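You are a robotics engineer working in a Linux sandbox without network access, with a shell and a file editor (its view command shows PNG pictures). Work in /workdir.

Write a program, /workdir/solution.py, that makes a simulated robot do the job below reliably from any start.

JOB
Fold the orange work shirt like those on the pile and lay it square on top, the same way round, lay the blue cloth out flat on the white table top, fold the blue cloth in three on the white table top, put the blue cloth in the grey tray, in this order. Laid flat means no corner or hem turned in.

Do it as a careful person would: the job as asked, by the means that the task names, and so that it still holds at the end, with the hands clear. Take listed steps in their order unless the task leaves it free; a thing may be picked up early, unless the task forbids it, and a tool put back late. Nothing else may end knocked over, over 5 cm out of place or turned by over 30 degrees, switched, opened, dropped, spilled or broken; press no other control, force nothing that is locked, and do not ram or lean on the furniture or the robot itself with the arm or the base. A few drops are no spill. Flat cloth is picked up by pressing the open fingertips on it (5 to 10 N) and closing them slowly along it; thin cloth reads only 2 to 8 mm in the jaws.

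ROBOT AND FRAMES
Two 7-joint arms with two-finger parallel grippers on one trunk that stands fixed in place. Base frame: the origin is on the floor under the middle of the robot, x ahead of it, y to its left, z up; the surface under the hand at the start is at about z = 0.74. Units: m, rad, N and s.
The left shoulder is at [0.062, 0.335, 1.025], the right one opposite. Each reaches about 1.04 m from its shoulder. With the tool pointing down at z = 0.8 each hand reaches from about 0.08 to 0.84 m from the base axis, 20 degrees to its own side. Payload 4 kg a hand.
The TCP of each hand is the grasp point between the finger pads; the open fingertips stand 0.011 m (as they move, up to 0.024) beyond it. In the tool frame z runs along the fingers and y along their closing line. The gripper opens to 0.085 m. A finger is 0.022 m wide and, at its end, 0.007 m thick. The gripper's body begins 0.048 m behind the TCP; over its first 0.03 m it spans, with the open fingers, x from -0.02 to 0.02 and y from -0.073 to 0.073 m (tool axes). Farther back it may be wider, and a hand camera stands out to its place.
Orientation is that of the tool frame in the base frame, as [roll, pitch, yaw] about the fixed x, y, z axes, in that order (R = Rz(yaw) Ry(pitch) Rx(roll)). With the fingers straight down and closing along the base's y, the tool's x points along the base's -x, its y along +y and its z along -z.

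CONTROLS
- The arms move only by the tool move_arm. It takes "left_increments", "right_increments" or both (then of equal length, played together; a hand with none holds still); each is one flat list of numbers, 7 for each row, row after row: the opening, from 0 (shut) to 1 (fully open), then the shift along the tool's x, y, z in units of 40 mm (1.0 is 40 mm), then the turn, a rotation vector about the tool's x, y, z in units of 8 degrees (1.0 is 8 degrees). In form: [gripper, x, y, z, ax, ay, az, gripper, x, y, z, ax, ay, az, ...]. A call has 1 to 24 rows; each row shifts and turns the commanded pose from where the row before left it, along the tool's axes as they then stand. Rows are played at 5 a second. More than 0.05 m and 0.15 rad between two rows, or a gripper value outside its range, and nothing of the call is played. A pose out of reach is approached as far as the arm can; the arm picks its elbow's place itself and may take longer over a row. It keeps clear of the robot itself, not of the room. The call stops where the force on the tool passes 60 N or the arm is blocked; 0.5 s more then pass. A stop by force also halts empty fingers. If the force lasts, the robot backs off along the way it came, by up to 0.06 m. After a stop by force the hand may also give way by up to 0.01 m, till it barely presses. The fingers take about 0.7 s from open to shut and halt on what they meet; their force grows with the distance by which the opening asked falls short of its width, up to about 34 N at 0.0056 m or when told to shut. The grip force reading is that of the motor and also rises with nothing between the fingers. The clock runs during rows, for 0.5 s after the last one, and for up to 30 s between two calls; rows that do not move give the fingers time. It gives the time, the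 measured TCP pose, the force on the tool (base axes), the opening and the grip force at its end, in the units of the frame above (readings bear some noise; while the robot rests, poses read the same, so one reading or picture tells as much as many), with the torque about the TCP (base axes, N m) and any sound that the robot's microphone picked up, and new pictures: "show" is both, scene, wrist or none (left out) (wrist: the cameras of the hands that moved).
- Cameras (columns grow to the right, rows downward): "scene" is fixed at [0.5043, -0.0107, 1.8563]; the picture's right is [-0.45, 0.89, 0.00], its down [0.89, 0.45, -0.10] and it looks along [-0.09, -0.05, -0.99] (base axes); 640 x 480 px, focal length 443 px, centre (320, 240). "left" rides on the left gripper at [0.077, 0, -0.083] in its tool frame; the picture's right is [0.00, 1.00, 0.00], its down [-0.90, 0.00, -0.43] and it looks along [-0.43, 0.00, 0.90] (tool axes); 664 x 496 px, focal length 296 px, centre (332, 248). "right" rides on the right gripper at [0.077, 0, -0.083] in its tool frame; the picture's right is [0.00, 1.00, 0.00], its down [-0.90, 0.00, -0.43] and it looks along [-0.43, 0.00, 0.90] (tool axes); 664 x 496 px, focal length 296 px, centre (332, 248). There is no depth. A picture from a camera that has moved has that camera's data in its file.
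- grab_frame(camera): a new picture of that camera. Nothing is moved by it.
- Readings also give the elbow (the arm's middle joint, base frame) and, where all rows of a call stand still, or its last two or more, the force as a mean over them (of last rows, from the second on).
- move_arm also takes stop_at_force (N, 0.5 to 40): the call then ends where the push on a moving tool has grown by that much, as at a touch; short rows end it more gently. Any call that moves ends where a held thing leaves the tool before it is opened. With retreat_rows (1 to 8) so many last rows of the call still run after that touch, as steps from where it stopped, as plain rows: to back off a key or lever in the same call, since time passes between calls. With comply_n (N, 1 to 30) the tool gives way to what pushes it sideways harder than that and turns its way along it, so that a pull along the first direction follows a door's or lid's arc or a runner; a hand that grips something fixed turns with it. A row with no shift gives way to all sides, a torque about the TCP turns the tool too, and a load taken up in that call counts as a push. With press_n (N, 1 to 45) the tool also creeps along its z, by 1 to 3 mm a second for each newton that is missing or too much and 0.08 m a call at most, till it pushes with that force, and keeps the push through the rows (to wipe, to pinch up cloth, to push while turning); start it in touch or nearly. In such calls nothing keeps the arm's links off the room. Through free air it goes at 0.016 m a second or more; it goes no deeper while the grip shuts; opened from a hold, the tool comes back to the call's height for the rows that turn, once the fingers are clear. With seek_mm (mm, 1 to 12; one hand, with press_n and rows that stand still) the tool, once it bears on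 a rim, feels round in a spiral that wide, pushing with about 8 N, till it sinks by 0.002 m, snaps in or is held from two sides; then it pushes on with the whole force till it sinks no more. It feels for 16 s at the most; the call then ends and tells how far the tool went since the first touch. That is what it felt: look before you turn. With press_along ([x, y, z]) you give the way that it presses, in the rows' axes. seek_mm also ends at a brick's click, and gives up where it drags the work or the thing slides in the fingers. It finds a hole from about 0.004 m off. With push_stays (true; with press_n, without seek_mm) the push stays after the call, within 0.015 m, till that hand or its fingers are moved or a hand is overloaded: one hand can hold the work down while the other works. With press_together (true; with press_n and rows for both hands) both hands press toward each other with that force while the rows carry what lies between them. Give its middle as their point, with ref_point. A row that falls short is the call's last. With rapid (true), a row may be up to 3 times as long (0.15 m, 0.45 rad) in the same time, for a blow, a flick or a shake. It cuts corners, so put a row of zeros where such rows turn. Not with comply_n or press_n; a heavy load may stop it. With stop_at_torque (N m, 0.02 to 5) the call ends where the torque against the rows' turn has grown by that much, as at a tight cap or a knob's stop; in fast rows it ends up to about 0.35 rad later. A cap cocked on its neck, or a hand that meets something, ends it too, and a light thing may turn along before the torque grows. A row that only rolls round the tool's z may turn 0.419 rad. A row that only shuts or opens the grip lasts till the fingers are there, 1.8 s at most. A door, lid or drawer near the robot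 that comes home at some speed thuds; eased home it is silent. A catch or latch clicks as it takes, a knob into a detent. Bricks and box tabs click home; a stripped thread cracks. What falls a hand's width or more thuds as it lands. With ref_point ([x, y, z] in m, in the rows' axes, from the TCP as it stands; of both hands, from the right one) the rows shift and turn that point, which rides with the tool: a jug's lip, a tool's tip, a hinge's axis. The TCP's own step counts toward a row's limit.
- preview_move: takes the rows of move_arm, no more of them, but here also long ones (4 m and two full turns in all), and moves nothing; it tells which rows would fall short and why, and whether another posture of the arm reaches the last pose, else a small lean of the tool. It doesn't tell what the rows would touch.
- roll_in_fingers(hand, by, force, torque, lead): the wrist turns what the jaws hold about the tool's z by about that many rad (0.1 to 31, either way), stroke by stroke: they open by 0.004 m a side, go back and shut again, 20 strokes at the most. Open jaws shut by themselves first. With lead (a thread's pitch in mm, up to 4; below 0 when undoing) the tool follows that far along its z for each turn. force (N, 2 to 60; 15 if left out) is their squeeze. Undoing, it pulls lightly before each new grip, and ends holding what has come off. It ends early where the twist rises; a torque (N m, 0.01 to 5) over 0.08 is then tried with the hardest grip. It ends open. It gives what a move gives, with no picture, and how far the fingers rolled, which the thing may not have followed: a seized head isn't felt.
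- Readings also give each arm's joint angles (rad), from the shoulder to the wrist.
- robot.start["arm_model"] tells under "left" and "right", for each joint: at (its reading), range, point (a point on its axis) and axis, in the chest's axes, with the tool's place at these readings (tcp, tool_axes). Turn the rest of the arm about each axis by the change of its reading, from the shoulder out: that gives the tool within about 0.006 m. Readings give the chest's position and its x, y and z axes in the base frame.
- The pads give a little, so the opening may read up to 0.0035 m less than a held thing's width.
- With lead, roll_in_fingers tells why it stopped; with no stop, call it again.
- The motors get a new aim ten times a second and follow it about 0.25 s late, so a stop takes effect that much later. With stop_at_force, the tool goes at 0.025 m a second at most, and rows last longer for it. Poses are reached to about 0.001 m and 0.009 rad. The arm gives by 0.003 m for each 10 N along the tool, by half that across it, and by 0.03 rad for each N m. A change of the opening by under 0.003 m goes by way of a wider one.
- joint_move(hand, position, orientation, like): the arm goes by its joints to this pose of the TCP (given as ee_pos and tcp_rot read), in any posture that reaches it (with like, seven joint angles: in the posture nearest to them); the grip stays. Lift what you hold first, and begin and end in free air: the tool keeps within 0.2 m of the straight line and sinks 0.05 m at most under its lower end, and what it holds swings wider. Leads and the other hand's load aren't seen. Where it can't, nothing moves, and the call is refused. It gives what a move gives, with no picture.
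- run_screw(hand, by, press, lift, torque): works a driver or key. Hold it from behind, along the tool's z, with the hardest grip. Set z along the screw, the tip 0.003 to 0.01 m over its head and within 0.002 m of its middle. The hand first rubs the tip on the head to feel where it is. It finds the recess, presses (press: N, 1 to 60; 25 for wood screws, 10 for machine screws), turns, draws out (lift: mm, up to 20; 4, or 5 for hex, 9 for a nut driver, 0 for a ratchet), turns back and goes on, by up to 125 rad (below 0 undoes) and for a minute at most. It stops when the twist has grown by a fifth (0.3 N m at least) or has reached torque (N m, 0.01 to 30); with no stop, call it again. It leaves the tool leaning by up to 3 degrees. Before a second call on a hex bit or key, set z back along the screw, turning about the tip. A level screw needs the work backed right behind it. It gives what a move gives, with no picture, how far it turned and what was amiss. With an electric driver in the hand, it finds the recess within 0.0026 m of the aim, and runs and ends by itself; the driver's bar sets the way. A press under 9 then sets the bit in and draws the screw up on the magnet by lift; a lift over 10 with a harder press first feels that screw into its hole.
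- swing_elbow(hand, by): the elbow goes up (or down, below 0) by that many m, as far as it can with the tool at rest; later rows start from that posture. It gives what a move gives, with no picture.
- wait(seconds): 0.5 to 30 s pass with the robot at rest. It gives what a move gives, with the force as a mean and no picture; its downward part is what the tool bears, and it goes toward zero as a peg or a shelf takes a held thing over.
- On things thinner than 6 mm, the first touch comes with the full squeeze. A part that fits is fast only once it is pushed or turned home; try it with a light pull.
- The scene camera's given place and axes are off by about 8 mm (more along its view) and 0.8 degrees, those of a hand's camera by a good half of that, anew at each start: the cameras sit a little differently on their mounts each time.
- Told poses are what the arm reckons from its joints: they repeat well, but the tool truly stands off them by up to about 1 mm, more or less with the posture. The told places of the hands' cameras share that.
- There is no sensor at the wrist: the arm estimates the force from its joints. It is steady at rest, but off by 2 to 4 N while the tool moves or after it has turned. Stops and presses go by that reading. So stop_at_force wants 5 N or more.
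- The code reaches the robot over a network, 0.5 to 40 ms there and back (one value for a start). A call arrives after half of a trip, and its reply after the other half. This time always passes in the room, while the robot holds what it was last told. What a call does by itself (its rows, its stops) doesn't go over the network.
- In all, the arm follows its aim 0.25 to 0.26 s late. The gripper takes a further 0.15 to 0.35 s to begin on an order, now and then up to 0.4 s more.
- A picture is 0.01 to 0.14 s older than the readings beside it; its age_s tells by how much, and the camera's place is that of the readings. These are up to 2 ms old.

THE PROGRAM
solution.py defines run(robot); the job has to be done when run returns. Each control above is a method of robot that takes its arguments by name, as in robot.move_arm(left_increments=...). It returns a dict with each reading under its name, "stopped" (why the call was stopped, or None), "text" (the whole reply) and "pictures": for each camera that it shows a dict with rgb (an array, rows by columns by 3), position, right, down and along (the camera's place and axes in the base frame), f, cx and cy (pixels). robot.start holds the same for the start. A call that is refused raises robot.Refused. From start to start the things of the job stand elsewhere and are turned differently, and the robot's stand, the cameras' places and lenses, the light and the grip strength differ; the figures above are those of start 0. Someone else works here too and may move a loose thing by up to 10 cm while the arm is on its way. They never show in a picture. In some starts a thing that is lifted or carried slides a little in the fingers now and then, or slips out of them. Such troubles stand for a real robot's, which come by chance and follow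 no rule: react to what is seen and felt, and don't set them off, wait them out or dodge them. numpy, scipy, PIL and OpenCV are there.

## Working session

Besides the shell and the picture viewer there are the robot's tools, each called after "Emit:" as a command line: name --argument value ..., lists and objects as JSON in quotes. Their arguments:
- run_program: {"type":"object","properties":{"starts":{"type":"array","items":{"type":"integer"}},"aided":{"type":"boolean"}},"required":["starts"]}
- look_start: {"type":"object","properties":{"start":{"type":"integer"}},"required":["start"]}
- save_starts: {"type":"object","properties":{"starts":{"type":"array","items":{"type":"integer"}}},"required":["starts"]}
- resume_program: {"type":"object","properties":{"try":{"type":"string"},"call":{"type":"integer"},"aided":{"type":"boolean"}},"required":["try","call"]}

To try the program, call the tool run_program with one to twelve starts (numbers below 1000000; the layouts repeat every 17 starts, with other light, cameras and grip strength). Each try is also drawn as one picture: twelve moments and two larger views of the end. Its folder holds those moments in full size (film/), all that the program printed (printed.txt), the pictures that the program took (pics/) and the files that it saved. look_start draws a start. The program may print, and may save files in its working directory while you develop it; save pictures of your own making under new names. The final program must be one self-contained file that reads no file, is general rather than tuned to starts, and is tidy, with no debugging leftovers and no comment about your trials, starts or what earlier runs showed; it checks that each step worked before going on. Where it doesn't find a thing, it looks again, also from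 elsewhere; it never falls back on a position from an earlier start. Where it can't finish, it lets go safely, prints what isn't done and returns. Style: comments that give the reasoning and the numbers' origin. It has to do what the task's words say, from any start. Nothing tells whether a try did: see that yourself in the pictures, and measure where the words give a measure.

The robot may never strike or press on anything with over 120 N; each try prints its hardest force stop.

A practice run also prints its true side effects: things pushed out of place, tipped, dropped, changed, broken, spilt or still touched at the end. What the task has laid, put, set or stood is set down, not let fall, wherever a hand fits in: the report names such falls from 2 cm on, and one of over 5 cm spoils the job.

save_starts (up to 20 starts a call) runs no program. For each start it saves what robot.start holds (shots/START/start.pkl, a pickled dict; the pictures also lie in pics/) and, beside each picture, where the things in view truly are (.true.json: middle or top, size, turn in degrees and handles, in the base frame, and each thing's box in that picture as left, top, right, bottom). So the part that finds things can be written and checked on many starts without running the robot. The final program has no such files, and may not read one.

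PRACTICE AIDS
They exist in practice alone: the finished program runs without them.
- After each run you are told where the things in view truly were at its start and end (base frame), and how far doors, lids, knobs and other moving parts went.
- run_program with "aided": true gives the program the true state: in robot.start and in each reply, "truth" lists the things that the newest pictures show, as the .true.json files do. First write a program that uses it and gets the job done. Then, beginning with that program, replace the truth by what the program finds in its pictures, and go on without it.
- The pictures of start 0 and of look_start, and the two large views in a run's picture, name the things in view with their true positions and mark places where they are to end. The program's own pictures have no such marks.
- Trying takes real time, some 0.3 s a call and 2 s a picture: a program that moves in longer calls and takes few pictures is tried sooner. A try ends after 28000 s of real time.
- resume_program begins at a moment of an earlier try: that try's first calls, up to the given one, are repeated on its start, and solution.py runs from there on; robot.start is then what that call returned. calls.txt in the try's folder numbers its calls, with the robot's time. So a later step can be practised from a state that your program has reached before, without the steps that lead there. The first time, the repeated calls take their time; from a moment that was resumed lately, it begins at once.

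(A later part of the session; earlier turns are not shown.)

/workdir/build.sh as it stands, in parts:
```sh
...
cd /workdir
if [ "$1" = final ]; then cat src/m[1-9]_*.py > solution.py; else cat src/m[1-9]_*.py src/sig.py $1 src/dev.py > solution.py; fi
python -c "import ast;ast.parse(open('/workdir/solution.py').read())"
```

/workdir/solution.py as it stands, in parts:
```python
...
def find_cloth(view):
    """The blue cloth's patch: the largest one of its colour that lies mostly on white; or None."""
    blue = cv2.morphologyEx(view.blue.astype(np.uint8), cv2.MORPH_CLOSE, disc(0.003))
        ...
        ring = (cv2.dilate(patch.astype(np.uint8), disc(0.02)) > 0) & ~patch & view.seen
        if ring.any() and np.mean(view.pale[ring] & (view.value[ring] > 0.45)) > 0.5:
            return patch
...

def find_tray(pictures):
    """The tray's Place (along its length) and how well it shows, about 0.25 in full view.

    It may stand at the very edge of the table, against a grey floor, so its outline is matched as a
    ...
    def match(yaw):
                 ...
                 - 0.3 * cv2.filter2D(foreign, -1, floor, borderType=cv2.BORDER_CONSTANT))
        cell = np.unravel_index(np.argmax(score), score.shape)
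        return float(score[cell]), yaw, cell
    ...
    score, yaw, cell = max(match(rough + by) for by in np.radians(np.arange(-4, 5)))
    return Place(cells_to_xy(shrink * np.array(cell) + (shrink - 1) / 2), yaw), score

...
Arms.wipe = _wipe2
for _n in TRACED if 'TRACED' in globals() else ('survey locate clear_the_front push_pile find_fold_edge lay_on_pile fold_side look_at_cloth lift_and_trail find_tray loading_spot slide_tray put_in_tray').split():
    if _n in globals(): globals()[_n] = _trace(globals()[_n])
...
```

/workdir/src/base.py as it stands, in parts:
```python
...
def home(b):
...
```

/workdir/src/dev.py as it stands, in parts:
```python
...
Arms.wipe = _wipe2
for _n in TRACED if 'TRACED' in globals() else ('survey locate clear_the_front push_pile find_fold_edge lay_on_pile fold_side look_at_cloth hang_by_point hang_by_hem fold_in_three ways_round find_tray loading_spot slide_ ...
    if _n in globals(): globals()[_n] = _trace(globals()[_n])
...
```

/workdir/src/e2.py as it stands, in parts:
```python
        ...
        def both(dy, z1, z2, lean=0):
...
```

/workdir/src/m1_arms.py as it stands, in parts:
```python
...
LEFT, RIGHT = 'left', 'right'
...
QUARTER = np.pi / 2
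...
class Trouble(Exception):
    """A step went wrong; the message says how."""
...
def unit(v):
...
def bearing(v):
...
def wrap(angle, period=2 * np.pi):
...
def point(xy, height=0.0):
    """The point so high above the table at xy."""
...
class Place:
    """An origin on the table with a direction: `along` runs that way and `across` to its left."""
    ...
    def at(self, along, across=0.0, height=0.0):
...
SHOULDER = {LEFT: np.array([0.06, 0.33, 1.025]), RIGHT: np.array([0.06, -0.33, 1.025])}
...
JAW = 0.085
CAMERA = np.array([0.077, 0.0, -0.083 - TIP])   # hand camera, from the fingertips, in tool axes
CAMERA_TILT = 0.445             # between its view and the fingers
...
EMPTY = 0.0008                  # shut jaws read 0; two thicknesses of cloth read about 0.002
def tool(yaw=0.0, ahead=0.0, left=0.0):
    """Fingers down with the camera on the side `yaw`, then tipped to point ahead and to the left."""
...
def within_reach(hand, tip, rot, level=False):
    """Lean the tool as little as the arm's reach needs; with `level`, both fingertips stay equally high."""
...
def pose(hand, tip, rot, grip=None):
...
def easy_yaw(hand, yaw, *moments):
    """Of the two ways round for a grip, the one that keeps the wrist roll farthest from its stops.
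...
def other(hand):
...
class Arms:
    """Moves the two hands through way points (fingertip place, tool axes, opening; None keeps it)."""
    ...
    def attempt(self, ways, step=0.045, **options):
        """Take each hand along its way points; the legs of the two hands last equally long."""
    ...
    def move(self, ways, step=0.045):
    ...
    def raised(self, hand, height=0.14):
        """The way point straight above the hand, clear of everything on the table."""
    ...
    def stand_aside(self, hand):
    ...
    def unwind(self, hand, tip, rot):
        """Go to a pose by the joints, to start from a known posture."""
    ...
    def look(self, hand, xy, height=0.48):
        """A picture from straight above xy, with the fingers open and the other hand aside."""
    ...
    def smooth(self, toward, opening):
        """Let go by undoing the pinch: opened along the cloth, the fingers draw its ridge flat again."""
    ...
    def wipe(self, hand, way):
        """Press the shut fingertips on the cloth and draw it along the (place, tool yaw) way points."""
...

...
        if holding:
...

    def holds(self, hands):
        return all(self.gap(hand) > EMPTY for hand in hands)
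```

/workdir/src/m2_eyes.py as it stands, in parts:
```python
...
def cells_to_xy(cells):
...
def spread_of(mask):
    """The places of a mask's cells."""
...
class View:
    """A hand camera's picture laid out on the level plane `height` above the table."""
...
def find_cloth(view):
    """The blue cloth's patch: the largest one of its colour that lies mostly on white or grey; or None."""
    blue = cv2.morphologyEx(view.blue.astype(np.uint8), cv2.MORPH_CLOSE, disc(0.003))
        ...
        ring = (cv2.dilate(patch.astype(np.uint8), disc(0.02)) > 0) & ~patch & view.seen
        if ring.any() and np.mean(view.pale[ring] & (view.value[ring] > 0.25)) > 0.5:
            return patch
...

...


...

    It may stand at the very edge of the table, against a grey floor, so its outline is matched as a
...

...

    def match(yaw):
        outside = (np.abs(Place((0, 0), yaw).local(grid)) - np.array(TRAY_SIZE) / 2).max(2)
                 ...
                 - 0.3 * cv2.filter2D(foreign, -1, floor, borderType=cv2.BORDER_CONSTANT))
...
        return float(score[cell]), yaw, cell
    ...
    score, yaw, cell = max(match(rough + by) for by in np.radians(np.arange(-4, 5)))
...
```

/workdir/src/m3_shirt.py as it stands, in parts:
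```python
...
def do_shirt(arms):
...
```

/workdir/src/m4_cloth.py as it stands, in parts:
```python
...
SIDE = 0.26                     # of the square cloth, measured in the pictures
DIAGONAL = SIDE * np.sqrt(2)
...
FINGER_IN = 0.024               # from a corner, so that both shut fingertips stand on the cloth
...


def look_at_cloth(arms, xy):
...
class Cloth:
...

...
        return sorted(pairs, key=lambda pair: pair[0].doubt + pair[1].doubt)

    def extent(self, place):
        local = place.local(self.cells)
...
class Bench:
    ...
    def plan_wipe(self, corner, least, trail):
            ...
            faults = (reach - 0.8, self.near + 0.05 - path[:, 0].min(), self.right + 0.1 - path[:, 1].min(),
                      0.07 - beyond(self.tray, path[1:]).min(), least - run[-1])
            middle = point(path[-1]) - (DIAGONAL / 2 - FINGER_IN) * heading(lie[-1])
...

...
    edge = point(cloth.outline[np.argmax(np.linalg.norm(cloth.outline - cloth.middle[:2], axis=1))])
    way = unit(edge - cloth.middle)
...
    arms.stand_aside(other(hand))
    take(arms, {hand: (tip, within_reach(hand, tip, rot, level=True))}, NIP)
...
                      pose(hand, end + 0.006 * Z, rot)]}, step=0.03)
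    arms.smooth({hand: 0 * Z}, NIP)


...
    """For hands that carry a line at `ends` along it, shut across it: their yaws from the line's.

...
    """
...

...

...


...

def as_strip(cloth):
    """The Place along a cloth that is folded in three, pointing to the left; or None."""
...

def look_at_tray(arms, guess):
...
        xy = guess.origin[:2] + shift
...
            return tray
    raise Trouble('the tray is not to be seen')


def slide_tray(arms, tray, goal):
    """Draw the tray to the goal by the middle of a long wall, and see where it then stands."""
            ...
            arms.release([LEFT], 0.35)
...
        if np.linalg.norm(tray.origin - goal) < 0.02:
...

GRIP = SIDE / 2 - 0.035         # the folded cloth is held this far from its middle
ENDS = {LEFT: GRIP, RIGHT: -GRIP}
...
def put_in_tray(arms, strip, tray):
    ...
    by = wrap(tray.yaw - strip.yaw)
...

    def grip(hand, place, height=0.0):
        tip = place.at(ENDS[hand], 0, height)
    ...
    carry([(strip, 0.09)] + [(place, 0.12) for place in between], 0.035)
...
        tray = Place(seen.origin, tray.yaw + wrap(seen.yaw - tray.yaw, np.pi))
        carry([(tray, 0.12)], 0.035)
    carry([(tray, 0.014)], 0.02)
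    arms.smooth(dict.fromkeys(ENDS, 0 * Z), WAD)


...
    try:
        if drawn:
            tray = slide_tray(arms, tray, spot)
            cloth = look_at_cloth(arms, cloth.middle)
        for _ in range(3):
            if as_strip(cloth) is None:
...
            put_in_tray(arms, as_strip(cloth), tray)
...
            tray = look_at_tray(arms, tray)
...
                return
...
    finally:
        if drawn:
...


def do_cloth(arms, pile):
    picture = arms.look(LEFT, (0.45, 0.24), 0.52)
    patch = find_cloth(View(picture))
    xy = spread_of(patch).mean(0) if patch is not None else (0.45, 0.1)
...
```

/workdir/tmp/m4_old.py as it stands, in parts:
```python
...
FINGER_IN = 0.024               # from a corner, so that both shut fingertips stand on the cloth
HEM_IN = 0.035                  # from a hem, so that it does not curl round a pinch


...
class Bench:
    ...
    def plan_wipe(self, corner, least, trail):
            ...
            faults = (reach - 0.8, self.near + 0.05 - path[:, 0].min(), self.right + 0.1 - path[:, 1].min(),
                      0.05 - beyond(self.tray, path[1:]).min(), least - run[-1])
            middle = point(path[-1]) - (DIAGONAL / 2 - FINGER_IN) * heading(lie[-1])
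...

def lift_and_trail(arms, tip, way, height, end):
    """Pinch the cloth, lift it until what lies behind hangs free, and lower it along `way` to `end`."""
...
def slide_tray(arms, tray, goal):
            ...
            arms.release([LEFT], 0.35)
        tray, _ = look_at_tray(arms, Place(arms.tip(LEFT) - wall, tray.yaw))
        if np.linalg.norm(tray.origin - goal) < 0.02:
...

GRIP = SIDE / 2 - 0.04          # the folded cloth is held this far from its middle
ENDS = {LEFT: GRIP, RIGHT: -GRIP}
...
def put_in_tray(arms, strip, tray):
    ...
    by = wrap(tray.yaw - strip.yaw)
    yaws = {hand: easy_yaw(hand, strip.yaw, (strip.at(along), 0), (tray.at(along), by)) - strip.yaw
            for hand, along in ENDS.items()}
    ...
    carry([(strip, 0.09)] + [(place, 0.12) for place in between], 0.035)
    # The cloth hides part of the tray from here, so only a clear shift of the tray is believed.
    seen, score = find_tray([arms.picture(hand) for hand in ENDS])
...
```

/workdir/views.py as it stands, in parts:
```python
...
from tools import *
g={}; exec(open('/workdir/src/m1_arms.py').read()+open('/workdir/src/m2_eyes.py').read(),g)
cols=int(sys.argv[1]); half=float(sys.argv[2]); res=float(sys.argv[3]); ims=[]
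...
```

View /workdir/tmp/m.jpg

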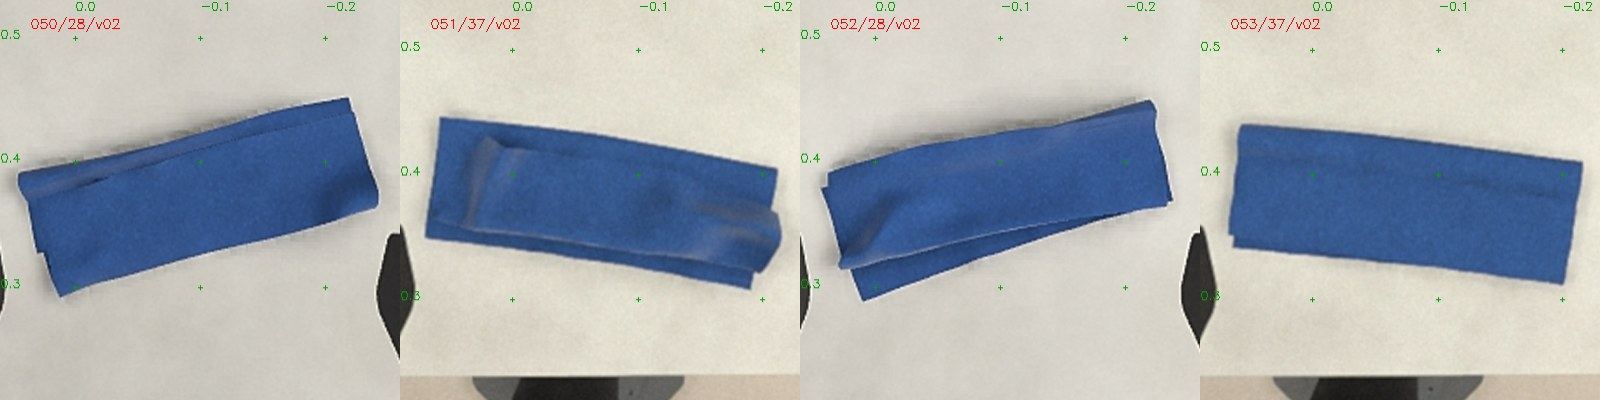

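```bash
cd /workdir; cp src/m4_cloth.py tmp/m4_old.py; python - <<'E'
s=open('src/m4_cloth.py').read()
s=s.replace('''HEM_IN = 0.035                  # from a hem, so that it does not curl round a pinch
''','''HEM_IN = 0.018                  # a pinch this near a hem runs out at the hem and leaves no pucker
ONE_RIDGE = (EMPTY, 0.0033)     # two thicknesses in the jaws; more is a bunch
''')
s=s.replace('''    def extent(self, place):''','''    def hems(self):
        """The pairs of corners that a straight hem of full length joins, surest first."""
        pairs = [(first, second) for first, second in itertools.permutations(self.corners, 2)
                 if abs(np.linalg.norm(second.tip - first.tip) - SIDE) < 0.02
                 and min(first.after @ unit(second.tip - first.tip), second.before @ unit(first.tip - second.tip)) > 0.96]
        return sorted(pairs, key=lambda pair: pair[0].doubt + pair[1].doubt)

    def extent(self, place):''')
s=s.replace("0.05 - beyond(self.tray, path[1:]).min()","0.07 - beyond(self.tray, path[1:]).min()")
a=s.index("def lift_and_trail"); b=s.index("def as_strip")
s=s[:a]+'''def hang_by_point(arms, cloth, bench):
    """Lift the cloth by its outermost point and trail it onto the bench: it then shows other corners."""
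    edge = point(cloth.outline[np.argmax(np.linalg.norm(cloth.outline - cloth.middle[:2], axis=1))])
    way = unit(edge - cloth.middle)
    tip, end = edge - 0.035 * way, bench.middle + 0.14 * way
    hand = min(SHOULDER, key=lambda hand: max(np.linalg.norm(spot - SHOULDER[hand]) for spot in (tip, end)))
    rot = tool(easy_yaw(hand, bearing(way), (tip, 0), (end, 0)))
    arms.stand_aside(other(hand))
    take(arms, {hand: (tip, within_reach(hand, tip, rot, level=True))}, NIP)
    arms.move({hand: [pose(hand, tip + DIAGONAL * Z, rot), pose(hand, end + DIAGONAL * (Z - 0.7 * way), rot),
                      pose(hand, end + 0.006 * Z, rot)]}, step=0.03)
    arms.smooth({hand: 0 * Z}, NIP)


def turning_grips(start, end, ends):
    """Grips that shut across a line at `ends` along it, as a function of hand and the line's Place.

    Each hand is turned the way round that suits its wrist on the whole way, but never both with the
    camera toward the other: they would touch.
    """
    by = wrap(end.yaw - start.yaw)

    def strain(hand, yaw):
        return max(abs(wrap(start.yaw + yaw - bearing(start.at(ends[hand]) - SHOULDER[hand])) + swing) for swing in (
            0, by - wrap(bearing(end.at(ends[hand]) - SHOULDER[hand]) - bearing(start.at(ends[hand]) - SHOULDER[hand]))))

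    return min(({LEFT: left, RIGHT: right} for left, right in ((0, np.pi), (0, 0), (np.pi, np.pi))),
               key=lambda yaws: max(strain(hand, yaw) for hand, yaw in yaws.items()))


def hang_by_hem(arms, hem, bench):
    """Lift the cloth by both ends of a hem, so that all that is turned in falls open, and lay it down again."""
    first, second = hem
    # The outline runs anticlockwise, so the cloth lies to the left of the way from the first corner to the second.
    line = Place((first.tip + second.tip) / 2, bearing(second.tip - first.tip))
    half = np.linalg.norm(second.tip - first.tip) / 2 - 0.04
    side = min((1, -1), key=lambda side: np.linalg.norm(line.at(side * half) - SHOULDER[LEFT])
               + np.linalg.norm(line.at(-side * half) - SHOULDER[RIGHT]))
    ends = {LEFT: side * half, RIGHT: -side * half}
    goal = Place(bench.middle + side * SIDE / 2 * X, side * QUARTER)
    by = wrap(goal.yaw - line.yaw)
    yaws = {hand: easy_yaw(hand, line.yaw + QUARTER, (line.at(along), 0), (goal.at(along), by)) - line.yaw
            for hand, along in ends.items()}

    def grip(hand, place, across, height):
        tip = place.at(ends[hand], across, height)
        return tip, within_reach(hand, tip, tool(place.yaw + yaws[hand]), level=True)

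    def inward(place):
        return {hand: -np.sign(along) * place.along for hand, along in ends.items()}

    take(arms, {hand: grip(hand, line, HEM_IN, 0) for hand in ends}, NIP, inward(line))
    ends = {hand: along - np.sign(along) * NIP * JAW / 2 for hand, along in ends.items()}
    high = SIDE + 0.03
    turning = [(Place(line.origin + s * (goal.origin - line.origin), line.yaw + s * by), 0.1 + s * 0.12, high)
               for s in (0, 0.33, 0.67, 1)]
    # Down at 45 degrees, the lower hem stays where it lands and the cloth is laid out from it.
    way = turning + [(goal, 0.22, SIDE - 0.025), (goal, 0.04, 0.03), (goal, HEM_IN, 0.008)]
    arms.move({hand: [(*grip(hand, *at), None) for at in way] for hand in ends}, step=0.03)
    arms.smooth(inward(goal), NIP)


def spread_cloth(arms, xy, bench, idle):
    """Draw the cloth over the table by its corners until it lies flat where it can be folded.

    That takes out crumples and pleats, but hardly unrolls what is turned in. So after two idle strokes
    the cloth is hung up instead.
    """
    best, hung = None, 0
    for count in range(24):
        cloth = look_at_cloth(arms, xy)
        flat = cloth.is_flat(1.0 if count < 10 else 1.4)
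        if flat and bench.suits(cloth):
            return cloth
        if best is None:
            best = cloth
        elif flat or cloth.share > best.share + 0.05 or cloth.share > 0.95 and cloth.missing < best.missing - 0.004:
            best, idle = cloth, 0
        else:
            idle += 1
        in_tray = beyond(bench.tray, cloth.middle) < 0
        try:
            if cloth.corners and idle < 2 and not in_tray:
                hand, way = bench.choose_wipe(cloth)
                xy = way[-1][0] + DIAGONAL / 2 * unit(way[-2][0] - way[-1][0])
                arms.stand_aside(other(hand))
                arms.wipe(hand, way)
            else:
                best, idle, xy, hems = None, 0, bench.middle, cloth.hems()
                if hems and not in_tray:
                    # A folded edge can pass for a hem, so another one is taken each time.
                    hung += 1
                    hang_by_hem(arms, hems[(hung - 1) % len(hems)], bench)
                else:
                    hang_by_point(arms, cloth, bench)
        except Trouble as trouble:
            print('Trying again:', trouble)
            arms.let_go()
    raise Trouble('the cloth would not lie flat')


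def fold_in_three(arms, cloth):
    """Pinch up the line a third in from the far hem and carry it to the near hem: the middle third turns
    over on the near one, and the far third comes to lie on top of both."""
    place = cloth.place
    low, high = cloth.extent(place)
    third = (high[0] - low[0]) / 3
    across = {LEFT: high[1] - HEM_IN, RIGHT: low[1] + HEM_IN}

    def grip(hand, along, height):
        tip = place.at(along, across[hand], height)
        return tip, within_reach(hand, tip, tool(place.yaw + (QUARTER if hand == LEFT else -QUARTER)), level=True)

    take(arms, {hand: grip(hand, high[0] - third, 0) for hand in across}, NIP, dict.fromkeys(across, -place.along), ONE_RIDGE)
    # The ridge in the jaws falls over toward the near hem when it is let go, so the hands stop short by its height.
    ridge = NIP * JAW / 2
    crease, radius = low[0] + third, third - ridge
    # The arc stays inside the middle third's radius, or the near third would be dragged along.
    arc = [(crease + s * radius, h * radius) for s, h in ((0.75, 0.4), (0.35, 0.75), (-0.1, 0.85), (-0.55, 0.6))]
    arms.move({hand: [(*grip(hand, *at), None) for at in arc + [(low[0] + ridge, 0.012)]] for hand in across}, step=0.02)
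    # Pressed, the fold lies flatter. Opened any wider, the near finger would draw out the lowest layer.
    arms.smooth(dict.fromkeys(across, place.along), 0.22)


'''+s[b:]
s=s.replace("def turning_grips(start, end, ends):\n    \"\"\"Grips that shut across a line at `ends` along it, as a function of hand and the line's Place.\n","def ways_round(start, end, ends):\n    \"\"\"For hands that carry a line at `ends` along it, shut across it: their yaws from the line's.\n")
a=s.index("def look_at_tray"); b=s.index("def slide_tray")
s=s[:a]+'''def look_at_tray(arms, guess):
    """The tray's Place, seen from above; if it is not near the guess, look around."""
    for shift in ((0, 0), (-0.1, -0.1), (0.1, -0.1), (0, 0.15), (0, -0.3)):
        xy = guess.origin[:2] + shift
        tray, score = find_tray([arms.look(LEFT, xy - (0.05, 0), 0.45)], xy, 0.2)
        if score > TRAY_SHOWS and np.linalg.norm(tray.origin[:2] - xy) > 0.08:
            tray, score = find_tray([arms.look(LEFT, tray.origin[:2] - (0.05, 0), 0.45)], tray.origin, 0.15)
        if score > TRAY_SHOWS:
            return tray
    raise Trouble('the tray is not to be seen')


'''+s[b:]
s=s.replace("tray, _ = look_at_tray(arms, Place(arms.tip(LEFT) - wall, tray.yaw))","tray = look_at_tray(arms, Place(arms.tip(LEFT) - wall, tray.yaw))")
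s=s.replace("GRIP = SIDE / 2 - 0.04 ","GRIP = SIDE / 2 - 0.035")
a=s.index("    yaws = {hand: easy_yaw(hand, strip.yaw"); b=s.index("    def grip(hand, place, height=0.0)")
s=s[:a]+"    yaws = ways_round(strip, tray, ENDS)\n\n"+s[b:]
a=s.index("    # The cloth hides part of the tray"); 
s=s[:a]+'''    # Hands and cloth hide much of the tray from here, so only a much better fit elsewhere is believed.
    pictures = [arms.picture(hand) for hand in ENDS]
    seen, score = find_tray(pictures, tray.origin, 0.13)
    if score > find_tray(pictures, tray.origin, 0.015)[1] + 0.04:
        tray = Place(seen.origin, tray.yaw + wrap(seen.yaw - tray.yaw, np.pi))
        carry([(tray, 0.12)], 0.035)
    carry([(tray, 0.014)], 0.02)
    arms.smooth(dict.fromkeys(ENDS, 0 * Z), WAD)


def load_tray(arms, cloth, bench):
    """Put the folded cloth in the tray. One that stands out of the right hand's reach is drawn near, and then put back."""
    tray = home = look_at_tray(arms, bench.tray)
    spot = loading_spot(home, cloth, bench)
    drawn = np.linalg.norm(spot - home.origin) > 0.01
    try:
        if drawn:
            tray = slide_tray(arms, tray, spot)
            cloth = look_at_cloth(arms, cloth.middle)
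        for _ in range(3):
            if as_strip(cloth) is None:
                raise Trouble('the cloth has come unfolded')
            put_in_tray(arms, as_strip(cloth), tray)
            cloth = look_at_cloth(arms, tray.origin)
            tray = look_at_tray(arms, tray)
            if as_strip(cloth) is not None and beyond(tray, cloth.outline).max() < 0:
                return
        raise Trouble('the cloth hangs over the rim of the tray')
    finally:
        if drawn:
            arms.let_go()
            bench.tray = slide_tray(arms, look_at_tray(arms, tray), home.origin)


def do_cloth(arms, pile):
    picture = arms.look(LEFT, (0.45, 0.24), 0.52)
    patch = find_cloth(View(picture))
    xy = spread_of(patch).mean(0) if patch is not None else (0.45, 0.1)
    bench = Bench(pile, look_at_tray(arms, find_tray([picture], (0.6, 0.3), 0.4)[0]))
    for again in range(3):
        cloth = spread_cloth(arms, xy, bench, 2 if again else 0)
        xy = cloth.middle
        try:
            fold_in_three(arms, cloth)
            cloth = look_at_cloth(arms, xy)
            if as_strip(cloth) is None:
                raise Trouble('the fold is askew')
            return load_tray(arms, cloth, bench)
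        except Trouble as trouble:
            print('Trying again:', trouble)
            arms.let_go()
    raise Trouble('the cloth is not folded and in the tray')


def run(robot):
    arms = Arms(robot)
    rot = tool(0, CAMERA_TILT + 0.2)
    for hand, y in ((LEFT, 0.27), (RIGHT, -0.47)):
        arms.unwind(hand, point((0.42, y), 0.55) - rot @ CAMERA, rot)
    try:
        do_cloth(arms, do_shirt(arms))
    except Trouble as trouble:
        print('Not done:', trouble)
        arms.let_go()
'''
open('src/m4_cloth.py','w').write(s)

s=open('src/m1_arms.py').read()
s=s.replace('''    def holds(self, hands):''','''    def let_go(self):
        """Set down whatever the hands still hold, open them and lift them clear."""
        holding = [hand for hand in SHOULDER if self.grip[hand] == 0 and self.holds([hand])]
        if holding:
            self.attempt({hand: [pose(hand, point(self.tip(hand), 0.015), self.rot(hand))] for hand in holding},
                         0.02, stop_at_force=10)
        self.attempt({hand: [(None, None, max(0.5, self.grip[hand]))] * 2 for hand in SHOULDER})
        self.attempt({hand: [self.raised(hand)] for hand in SHOULDER})

    def holds(self, hands):''')
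open('src/m1_arms.py','w').write(s)

s=open('src/m2_eyes.py').read()
s=s.replace('''def find_tray(pictures):
    """The tray's Place (along its length) and how well it shows, about 0.25 in full view.
''','''TRAY_SHOWS = 0.07               # the match is 0.1 to 0.25 on the tray and under 0.05 on the bare table


def find_tray(pictures, xy, radius):
    """The tray's Place (along its length) within that radius of xy, and how well it shows.
''')
s=s.replace('''    def match(yaw):''','''    middles = cells_to_xy(shrink * np.moveaxis(np.indices(shades.shape), 0, 2) + (shrink - 1) / 2)
    near = np.linalg.norm(middles - np.asarray(xy)[:2], axis=2) < radius

    def match(yaw):''')
s=s.replace("cell = np.unravel_index(np.argmax(score), score.shape)","cell = np.unravel_index(np.argmax(np.where(near, score, -1)), score.shape)")
s=s.replace("return Place(cells_to_xy(shrink * np.array(cell) + (shrink - 1) / 2), yaw), score","return Place(middles[cell], yaw), score")
s=s.replace("(view.value[ring] > 0.45)","(view.value[ring] > 0.25)").replace("that lies mostly on white; or None","that lies mostly on white or grey; or None")
open('src/m2_eyes.py','w').write(s)
s=open('src/dev.py').read()
s=s.replace("lift_and_trail find_tray loading_spot","hang_by_point hang_by_hem fold_in_three ways_round find_tray loading_spot")
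open('src/dev.py','w').write(s)
E
cat > t_all.py <<'E'
# check find_cloth / find_tray on stored pictures of runs
import sys,glob,re,numpy as np
from tools import *
g={}; exec(''.join(open(f'/workdir/src/m{k}').read() for k in ('1_arms.py','2_eyes.py','3_shirt.py','4_cloth.py')),g)
for f in sys.argv[1:]:
    pic=loadpic(f); v=g['View'](pic); p=g['find_cloth'](v)
    c=g['Cloth'](p) if p is not None else None
    pos=np.array(pic['position'])
    t,sc=g['find_tray']([pic],pos[:2]+(0.05,0),0.2)
    print(f[5:], 'cam',np.round(pos[:2],2), None if c is None else (np.round(c.middle[:2],3).tolist(),np.round(c.size,3).tolist(),len(c.hems())), 'tray',np.round(t.origin[:2],3),round(np.degrees(t.yaw)),round(sc,3))
E
python t_all.py runs/032_start44/v{05,07,10,11}.png runs/032_start36/v{10,11}.png runs/032_start28/v0{4,6}.png runs/038_start37/v{02,09,13,14,17,18}.png runs/033_start1/v0{3,8,9}.png
```

```text
032_start44/v05.png cam [ 0.45 -0.17] ([0.465, -0.166], [0.271, 0.269], 4) tray [ 0.507 -0.213] 1 0.07
032_start44/v07.png cam [0.48 0.24] ([0.374, -0.146], [0.096, 0.227], 0) tray [0.534 0.251] 96 0.141
032_start44/v10.png cam [0.48 0.25] ([0.524, 0.249], [0.105, 0.275], 1) tray [0.524 0.269] 96 0.123
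032_start44/v11.png cam [0.49 0.25] ([0.53, 0.232], [0.105, 0.275], 1) tray [0.529 0.251] 97 0.119
032_start36/v10.png cam [0.47 0.35] ([0.513, 0.348], [0.273, 0.104], 2) tray [0.52 0.35] 6 0.197
032_start36/v11.png cam [0.54 0.44] ([0.584, 0.446], [0.272, 0.103], 2) tray [0.588 0.444] 5 0.179
032_start28/v04.png cam [ 0.42 -0.07] ([0.478, -0.082], [0.267, 0.266], 4) tray [ 0.524 -0.118] 12 0.068
032_start28/v06.png cam [0.68 0.33] None tray [0.745 0.332] 64 0.126
038_start37/v02.png cam [ 0.43 -0.08] ([0.381, -0.066], [0.275, 0.102], 2) tray [ 0.363 -0.028] 85 0.056
038_start37/v09.png cam [0.45 0.03] ([0.514, 0.023], [0.24, 0.26], 1) tray [ 0.538 -0.001] 119 0.071
038_start37/v13.png cam [0.53 0.06] ([0.51, 0.036], [0.201, 0.269], 1) tray [0.471 0.062] 128 0.066
038_start37/v14.png cam [ 0.48 -0.07] ([0.51, -0.107], [0.204, 0.276], 2) tray [ 0.511 -0.145] 127 0.065
038_start37/v17.png cam [ 0.57 -0.17] ([0.559, -0.144], [0.266, 0.271], 2) tray [ 0.57  -0.091] 112 0.062
038_start37/v18.png cam [ 0.52 -0.14] ([0.497, -0.116], [0.171, 0.127], 0) tray [ 0.43  -0.037] 133 0.063
033_start1/v03.png cam [ 0.43 -0.58] None tray [ 0.444 -0.388] 4 0.006
033_start1/v08.png cam [ 0.42 -0.2 ] ([0.424, 0.253], [0.166, 0.197], 0) tray [ 0.43  -0.001] 5 -0.007
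033_start1/v09.png cam [ 0.43 -0.58] None tray [ 0.673 -0.636] 76 -0.019
```

```bash
cd /workdir && cat build.sh && wc -l src/*.py && cat src/m1_arms.py
```

```text
#!/bin/bash
# build.sh [variant file]: development build; build.sh final: the program alone
cd /workdir
if [ "$1" = final ]; then cat src/m[1-9]_*.py > solution.py; else cat src/m[1-9]_*.py src/sig.py $1 src/dev.py > solution.py; fi
python -c "import ast;ast.parse(open('/workdir/solution.py').read())"
   162 src/base.py
    82 src/dev.py
    24 src/e1.py
    60 src/e2.py
    36 src/e3.py
    68 src/e4.py
    94 src/e5.py
    81 src/e6.py
    30 src/e6p.py
    24 src/e7.py
   310 src/m1_arms.py
   204 src/m2_eyes.py
   222 src/m3_shirt.py
   416 src/m4_cloth.py
     2 src/nocloth.py
     9 src/noshirt.py
     5 src/sig.py
     4 src/v1.py
    10 src/v2.py
     9 src/v3.py
    24 src/x1.py
    34 src/x10.py
    32 src/x11.py
    29 src/x12.py
    21 src/x2.py
    20 src/x3.py
    28 src/x4.py
    15 src/x5.py
    31 src/x6.py
    30 src/x7.py
    22 src/x8.py
    14 src/x9.py
    13 src/xlib.py
  2165 total
"""Fold the work shirt onto its pile, then spread the blue cloth, fold it in three and put it in the tray.

Cloth only folds neatly when it is held at two points, and a folded shirt falls open when it is
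carried. The pile, though, stands where only the right hand reaches. So the pile is slid in front
of the robot, the shirt is folded on top of it with both hands, and the pile is slid back.

All places come from the hand cameras, whose pictures are laid out on level planes. Lengths are in
m and angles in rad, in the base frame.
"""
import itertools

import cv2
import numpy as np
from scipy import ndimage
from scipy.spatial.transform import Rotation

LEFT, RIGHT = 'left', 'right'
X, Y, Z = np.eye(3)
QUARTER = np.pi / 2
TABLE = 0.74                    # height of the table top, from the task


class Trouble(Exception):
    """A step went wrong; the message says how."""


# ---------------------------------------------------------------- geometry

def unit(v):
    return v / (np.linalg.norm(v) + 1e-12)


def heading(angle):
    return np.array([np.cos(angle), np.sin(angle), 0.0])


def bearing(v):
    return float(np.arctan2(v[1], v[0]))


def wrap(angle, period=2 * np.pi):
    return (angle + period / 2) % period - period / 2


def turn(axis, angle):
    return Rotation.from_rotvec(axis * angle).as_matrix()


def point(xy, height=0.0):
    """The point so high above the table at xy."""
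    return np.array([xy[0], xy[1], TABLE + height])


class Place:
    """An origin on the table with a direction: `along` runs that way and `across` to its left."""

    def __init__(self, origin, yaw):
        self.origin, self.yaw = point(origin), yaw
        self.along, self.across = heading(yaw), heading(yaw + QUARTER)

    def at(self, along, across=0.0, height=0.0):
        return self.origin + along * self.along + across * self.across + height * Z

    def local(self, points):
        return (np.asarray(points)[..., :2] - self.origin[:2]) @ np.array([self.along[:2], self.across[:2]]).T


# ---------------------------------------------------------------- arms

# From the arm model: the wrist lies 0.31 behind the TCP and can be 0.245 to 0.735 from the shoulder.
SHOULDER = {LEFT: np.array([0.06, 0.33, 1.025]), RIGHT: np.array([0.06, -0.33, 1.025])}
SPAN = (0.28, 0.715)
TIP = 0.023                     # shut fingertips beyond the TCP; all targets below are for this point
WRIST = 0.31 + TIP
JAW = 0.085
CAMERA = np.array([0.077, 0.0, -0.083 - TIP])   # hand camera, from the fingertips, in tool axes
CAMERA_TILT = 0.445             # between its view and the fingers
ELBOW_UP = [0, 0.5, 0, 1.3, 0, 1.2, 0]          # a posture with the wrist roll in mid-range
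PRESS = 8                       # N, the middle of what the task gives for picking up cloth
SMOOTH = 7                      # N, enough to take the cloth along when it is smoothed
SHORT = 'a hand could not reach its place'
EMPTY = 0.0008                  # shut jaws read 0; two thicknesses of cloth read about 0.002


def tool(yaw=0.0, ahead=0.0, left=0.0):
    """Fingers down with the camera on the side `yaw`, then tipped to point ahead and to the left."""
    return turn(X, left) @ turn(-Y, ahead) @ turn(Z, yaw) @ np.diag([1.0, -1.0, -1.0])


def within_reach(hand, tip, rot, level=False):
    """Lean the tool as little as the arm's reach needs; with `level`, both fingertips stay equally high."""
    axes = [rot[:, 1]] if level else []
    for axis in axes + [unit(np.cross(Z, tip - SHOULDER[hand]))]:
        for lean in np.arange(0, 0.95 if axes and axis is axes[0] else 1.5, 0.02):
            for sign in (1, -1):
                leant = turn(axis, sign * lean) @ rot
                if SPAN[0] <= np.linalg.norm(tip - WRIST * leant[:, 2] - SHOULDER[hand]) <= SPAN[1]:
                    return leant
    return rot


def pose(hand, tip, rot, grip=None):
    return tip, within_reach(hand, tip, rot), grip


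def easy_yaw(hand, yaw, *moments):
    """Of the two ways round for a grip, the one that keeps the wrist roll farthest from its stops.

    The roll is in mid-range when the camera faces away from the shoulder. Each moment is a place
    and the turn that the hand will have made there.
    """
    return min((yaw, yaw + np.pi), key=lambda y: max(
        abs(wrap(y + by - bearing(tip - SHOULDER[hand]))) for tip, by in moments))


def other(hand):
    return LEFT if hand == RIGHT else RIGHT


class Arms:
    """Moves the two hands through way points (fingertip place, tool axes, opening; None keeps it)."""

    def __init__(self, robot):
        self.robot = robot
        self.now = dict(robot.start)
        self.grip = {hand: min(1.0, self.gap(hand) / JAW) for hand in SHOULDER}

    def rot(self, hand):
        return Rotation.from_euler('xyz', self.now[hand + '_tcp_rot']).as_matrix()

    def tip(self, hand):
        return np.array(self.now[hand + '_ee_pos']) + TIP * self.rot(hand)[:, 2]

    def gap(self, hand):
        return self.now[hand + '_opening']

    def rows(self, hand, poses):
        """The poses as increments in the tool's axes, each held under the limit for a row."""
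        rot = self.rot(hand)
        tcp = self.tip(hand) - TIP * rot[:, 2]
        rows = []
        for tip, goal, grip in poses:
            shift = rot.T @ (tip - TIP * goal[:, 2] - tcp)
            twist = Rotation.from_matrix(rot.T @ goal).as_rotvec()
            shift *= min(1.0, 0.0495 / (np.linalg.norm(shift) + 1e-9))
            twist *= min(1.0, 0.148 / (np.linalg.norm(twist) + 1e-9))
            rows += [np.clip(grip, 0, 1), *shift / 0.04, *twist / np.radians(8)]
            tcp, rot = tcp + rot @ shift, rot @ turn(twist, 1.0)
        return [float(value) for value in rows]

    def play(self, paths, **options):
        """Play one pose a row, in calls of 24 rows at most. Returns why it stopped, or None."""
        count, first = len(next(iter(paths.values()))), 0
        while first < count:
            calls = -(-(count - first) // 24)
            last = first + -(-(count - first) // calls)
            rows = {hand + '_increments': self.rows(hand, path[first:last]) for hand, path in paths.items()}
            reply = self.robot.move_arm(**rows, **options)
            self.now.update(reply)
            self.grip.update({hand: path[last - 1][2] for hand, path in paths.items()})
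            misses = np.max([[np.linalg.norm(self.tip(hand) - tip) for tip, _, _ in path[first:last]]
                             for hand, path in paths.items()], axis=0)
            if reply['stopped']:
                # Cloth that was let go while pressed is only reported as lost when the open hand lifts.
                if 'held thing' not in reply['stopped'] or any(path[first][2] == 0 for path in paths.values()):
                    return reply['stopped']
                last = first + 1 + int(np.argmin(misses[:-1])) if len(misses) > 1 else last
            elif misses[-1] > 0.015 and 'out of reach' in reply['text']:
                return SHORT
            first = last
        return None

    def attempt(self, ways, step=0.045, **options):
        """Take each hand along its way points; the legs of the two hands last equally long."""
        start = {hand: (self.tip(hand), self.rot(hand), self.grip[hand]) for hand in ways}
        paths = {hand: [] for hand in ways}
        for leg in range(max(map(len, ways.values()))):
            end = {hand: tuple(old if new is None else new
                               for old, new in zip(start[hand], way[min(leg, len(way) - 1)]))
                   for hand, way in ways.items()}
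            twist = {hand: Rotation.from_matrix(start[hand][1].T @ end[hand][1]).as_rotvec() for hand in ways}
            count = int(np.ceil(max(max(np.linalg.norm(end[hand][0] - start[hand][0]) / step,
                                        np.linalg.norm(twist[hand]) / 0.14, 1) for hand in ways) - 0.01))
            for hand in ways:
                (tip, rot, grip), (to_tip, _, to_grip) = start[hand], end[hand]
                paths[hand] += [(tip + s * (to_tip - tip), rot @ turn(twist[hand], s), grip + s * (to_grip - grip))
                                for s in np.arange(1, count + 1) / count]
            start = end
        return self.play(paths, **options)

    def move(self, ways, step=0.045):
        why = self.attempt(ways, step)
        if why:
            raise Trouble(why)

    def raised(self, hand, height=0.14):
        """The way point straight above the hand, clear of everything on the table."""
        tip = self.tip(hand)
        return pose(hand, point(tip, max(height, tip[2] - TABLE)), self.rot(hand))

    def aside(self, hand):
        """A way point on the hand's own side, out of the other arm's way."""
        side = 1 if hand == LEFT else -1
        return point((0.45, side * 0.42), 0.22), tool(), None

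    def stand_aside(self, hand):
        if np.linalg.norm(self.tip(hand) - self.aside(hand)[0]) > 0.05:
            self.move({hand: [self.raised(hand), self.aside(hand)]})

    def unwind(self, hand, tip, rot):
        """Go to a pose by the joints, to start from a known posture."""
        tcp = tip - TIP * rot[:, 2]
        try:
            self.now.update(self.robot.joint_move(
                hand=hand, position=[float(v) for v in tcp],
                orientation=[float(v) for v in Rotation.from_matrix(rot).as_euler('xyz')], like=ELBOW_UP))
        except self.robot.Refused:
            self.attempt({hand: [self.raised(hand), (tip, rot, None)]})

    def picture(self, hand):
        return self.robot.grab_frame(camera=hand)['pictures'][hand]

    def look(self, hand, xy, height=0.48):
        """A picture from straight above xy, with the fingers open and the other hand aside."""
        rot = tool(0, CAMERA_TILT)
        goal = pose(hand, point(xy, height) - rot @ CAMERA, rot, 1.0)
        ways = {hand: [self.raised(hand), goal, goal]}
        spare = other(hand)
        if np.linalg.norm((self.tip(spare) - goal[0])[:2]) < 0.5:
            ways[spare] = [self.raised(spare), self.aside(spare)]
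            if abs(self.tip(LEFT)[1] - self.tip(RIGHT)[1]) < 0.2:
                # One hand stands behind the other, so the spare one has to leave first.
                out = self.raised(spare)[0] + 0.2 * Y * np.sign(SHOULDER[spare][1])
                ways[spare].insert(1, pose(spare, out, self.rot(spare)))
                ways[hand].insert(1, ways[hand][0])
        why = self.attempt(ways)
        if why and why != SHORT:
            raise Trouble(why)
        # Near the upright the shoulder can wind up toward its stop at 3.05. High up is the place to undo that.
        if why or abs(self.now[hand + '_joint angles'][0]) > 2.0:
            self.unwind(hand, *goal[:2])
        return self.picture(hand)

    def pinch(self, spots, opening, toward=None, lead=None):
        """Press the open fingertips on the cloth at each (place, tool axes) and shut them along it.

        The finger on the side `toward` stays put, so the cloth on that side is not dragged. The hand
        `lead` takes its place first, for spots where one arm lies across the other.
        """
        ways = {}
        for hand, (tip, rot) in spots.items():
            # A leaning finger is 0.022 wide and the fingers are apart, so a corner of one touches first.
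            lowest = 0.011 * abs(rot[2, 0]) + JAW / 2 * opening * abs(rot[2, 1])
            above = pose(hand, tip + 0.08 * Z, rot, opening)
            ways[hand] = [self.raised(hand, 0.1), above, (tip + (lowest + 0.012) * Z, rot, opening),
                          (tip + (lowest + 0.005) * Z, rot, opening)]
            if lead:
                beside = pose(hand, tip + 0.1 * Z + 0.2 * Y * np.sign(SHOULDER[hand][1]), rot, opening)
                ways[hand].insert(1, above if hand == lead else beside)
        self.move(ways)
        self.stroke(toward or dict.fromkeys(spots, 0 * Z), opening, 0.0, PRESS)

    def stroke(self, toward, first, last, force):
        """Press down and slowly change the opening, while the finger on the side `toward` stays put."""
        downs = [self.rot(hand).T @ -Z for hand in toward]
        if downs[0] @ downs[-1] < 0.97:
            # One call presses only one way in the tools' axes, so hands that lean differently take turns.
            for hand in toward:
                self.stroke({hand: toward[hand]}, first, last, force)
            return
        steps = int(abs(last - first) * JAW / 0.005)
        grips = [first] * 6 + list(np.linspace(first, last, steps + 1)[1:]) + [last]
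        why = self.play({hand: [(self.tip(hand) + (first - grip) * JAW / 2 * way, self.rot(hand), grip) for grip in grips]
                         for hand, way in toward.items()},
                        press_n=force, press_along=[float(v) for v in unit(sum(downs))])
        if why:
            raise Trouble(why)

    def smooth(self, toward, opening):
        """Let go by undoing the pinch: opened along the cloth, the fingers draw its ridge flat again."""
        self.stroke(toward, 0.0, opening, SMOOTH)

    def wipe(self, hand, way):
        """Press the shut fingertips on the cloth and draw it along the (place, tool yaw) way points."""
        tip, rot, _ = pose(hand, way[0][0], tool(way[0][1]))
        lowest = 0.011 * (abs(rot[2, 0]) + abs(rot[2, 1]))
        self.move({hand: [self.raised(hand, 0.1), (tip + 0.07 * Z, rot, 0.0), (tip + (lowest + 0.012) * Z, rot, 0.0),
                          (tip + (lowest + 0.005) * Z, rot, 0.0)]})
        why = self.attempt({hand: [(None, None, None)] * 6}, press_n=PRESS)
        height = self.tip(hand)[2] - TABLE
        why = why or self.attempt({hand: [pose(hand, point(xy, height), tool(yaw)) for xy, yaw in way[1:]]}, press_n=PRESS)
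        if why:
            raise Trouble(why)

    def release(self, hands, opening=0.4):
        self.move({hand: [(None, None, opening)] * 2 for hand in hands})

    def let_go(self):
        """Set down whatever the hands still hold, open them and lift them clear."""
        holding = [hand for hand in SHOULDER if self.grip[hand] == 0 and self.holds([hand])]
        if holding:
            self.attempt({hand: [pose(hand, point(self.tip(hand), 0.015), self.rot(hand))] for hand in holding},
                         0.02, stop_at_force=10)
        self.attempt({hand: [(None, None, max(0.5, self.grip[hand]))] * 2 for hand in SHOULDER})
        self.attempt({hand: [self.raised(hand)] for hand in SHOULDER})

    def holds(self, hands):
        return all(self.gap(hand) > EMPTY for hand in hands)
```

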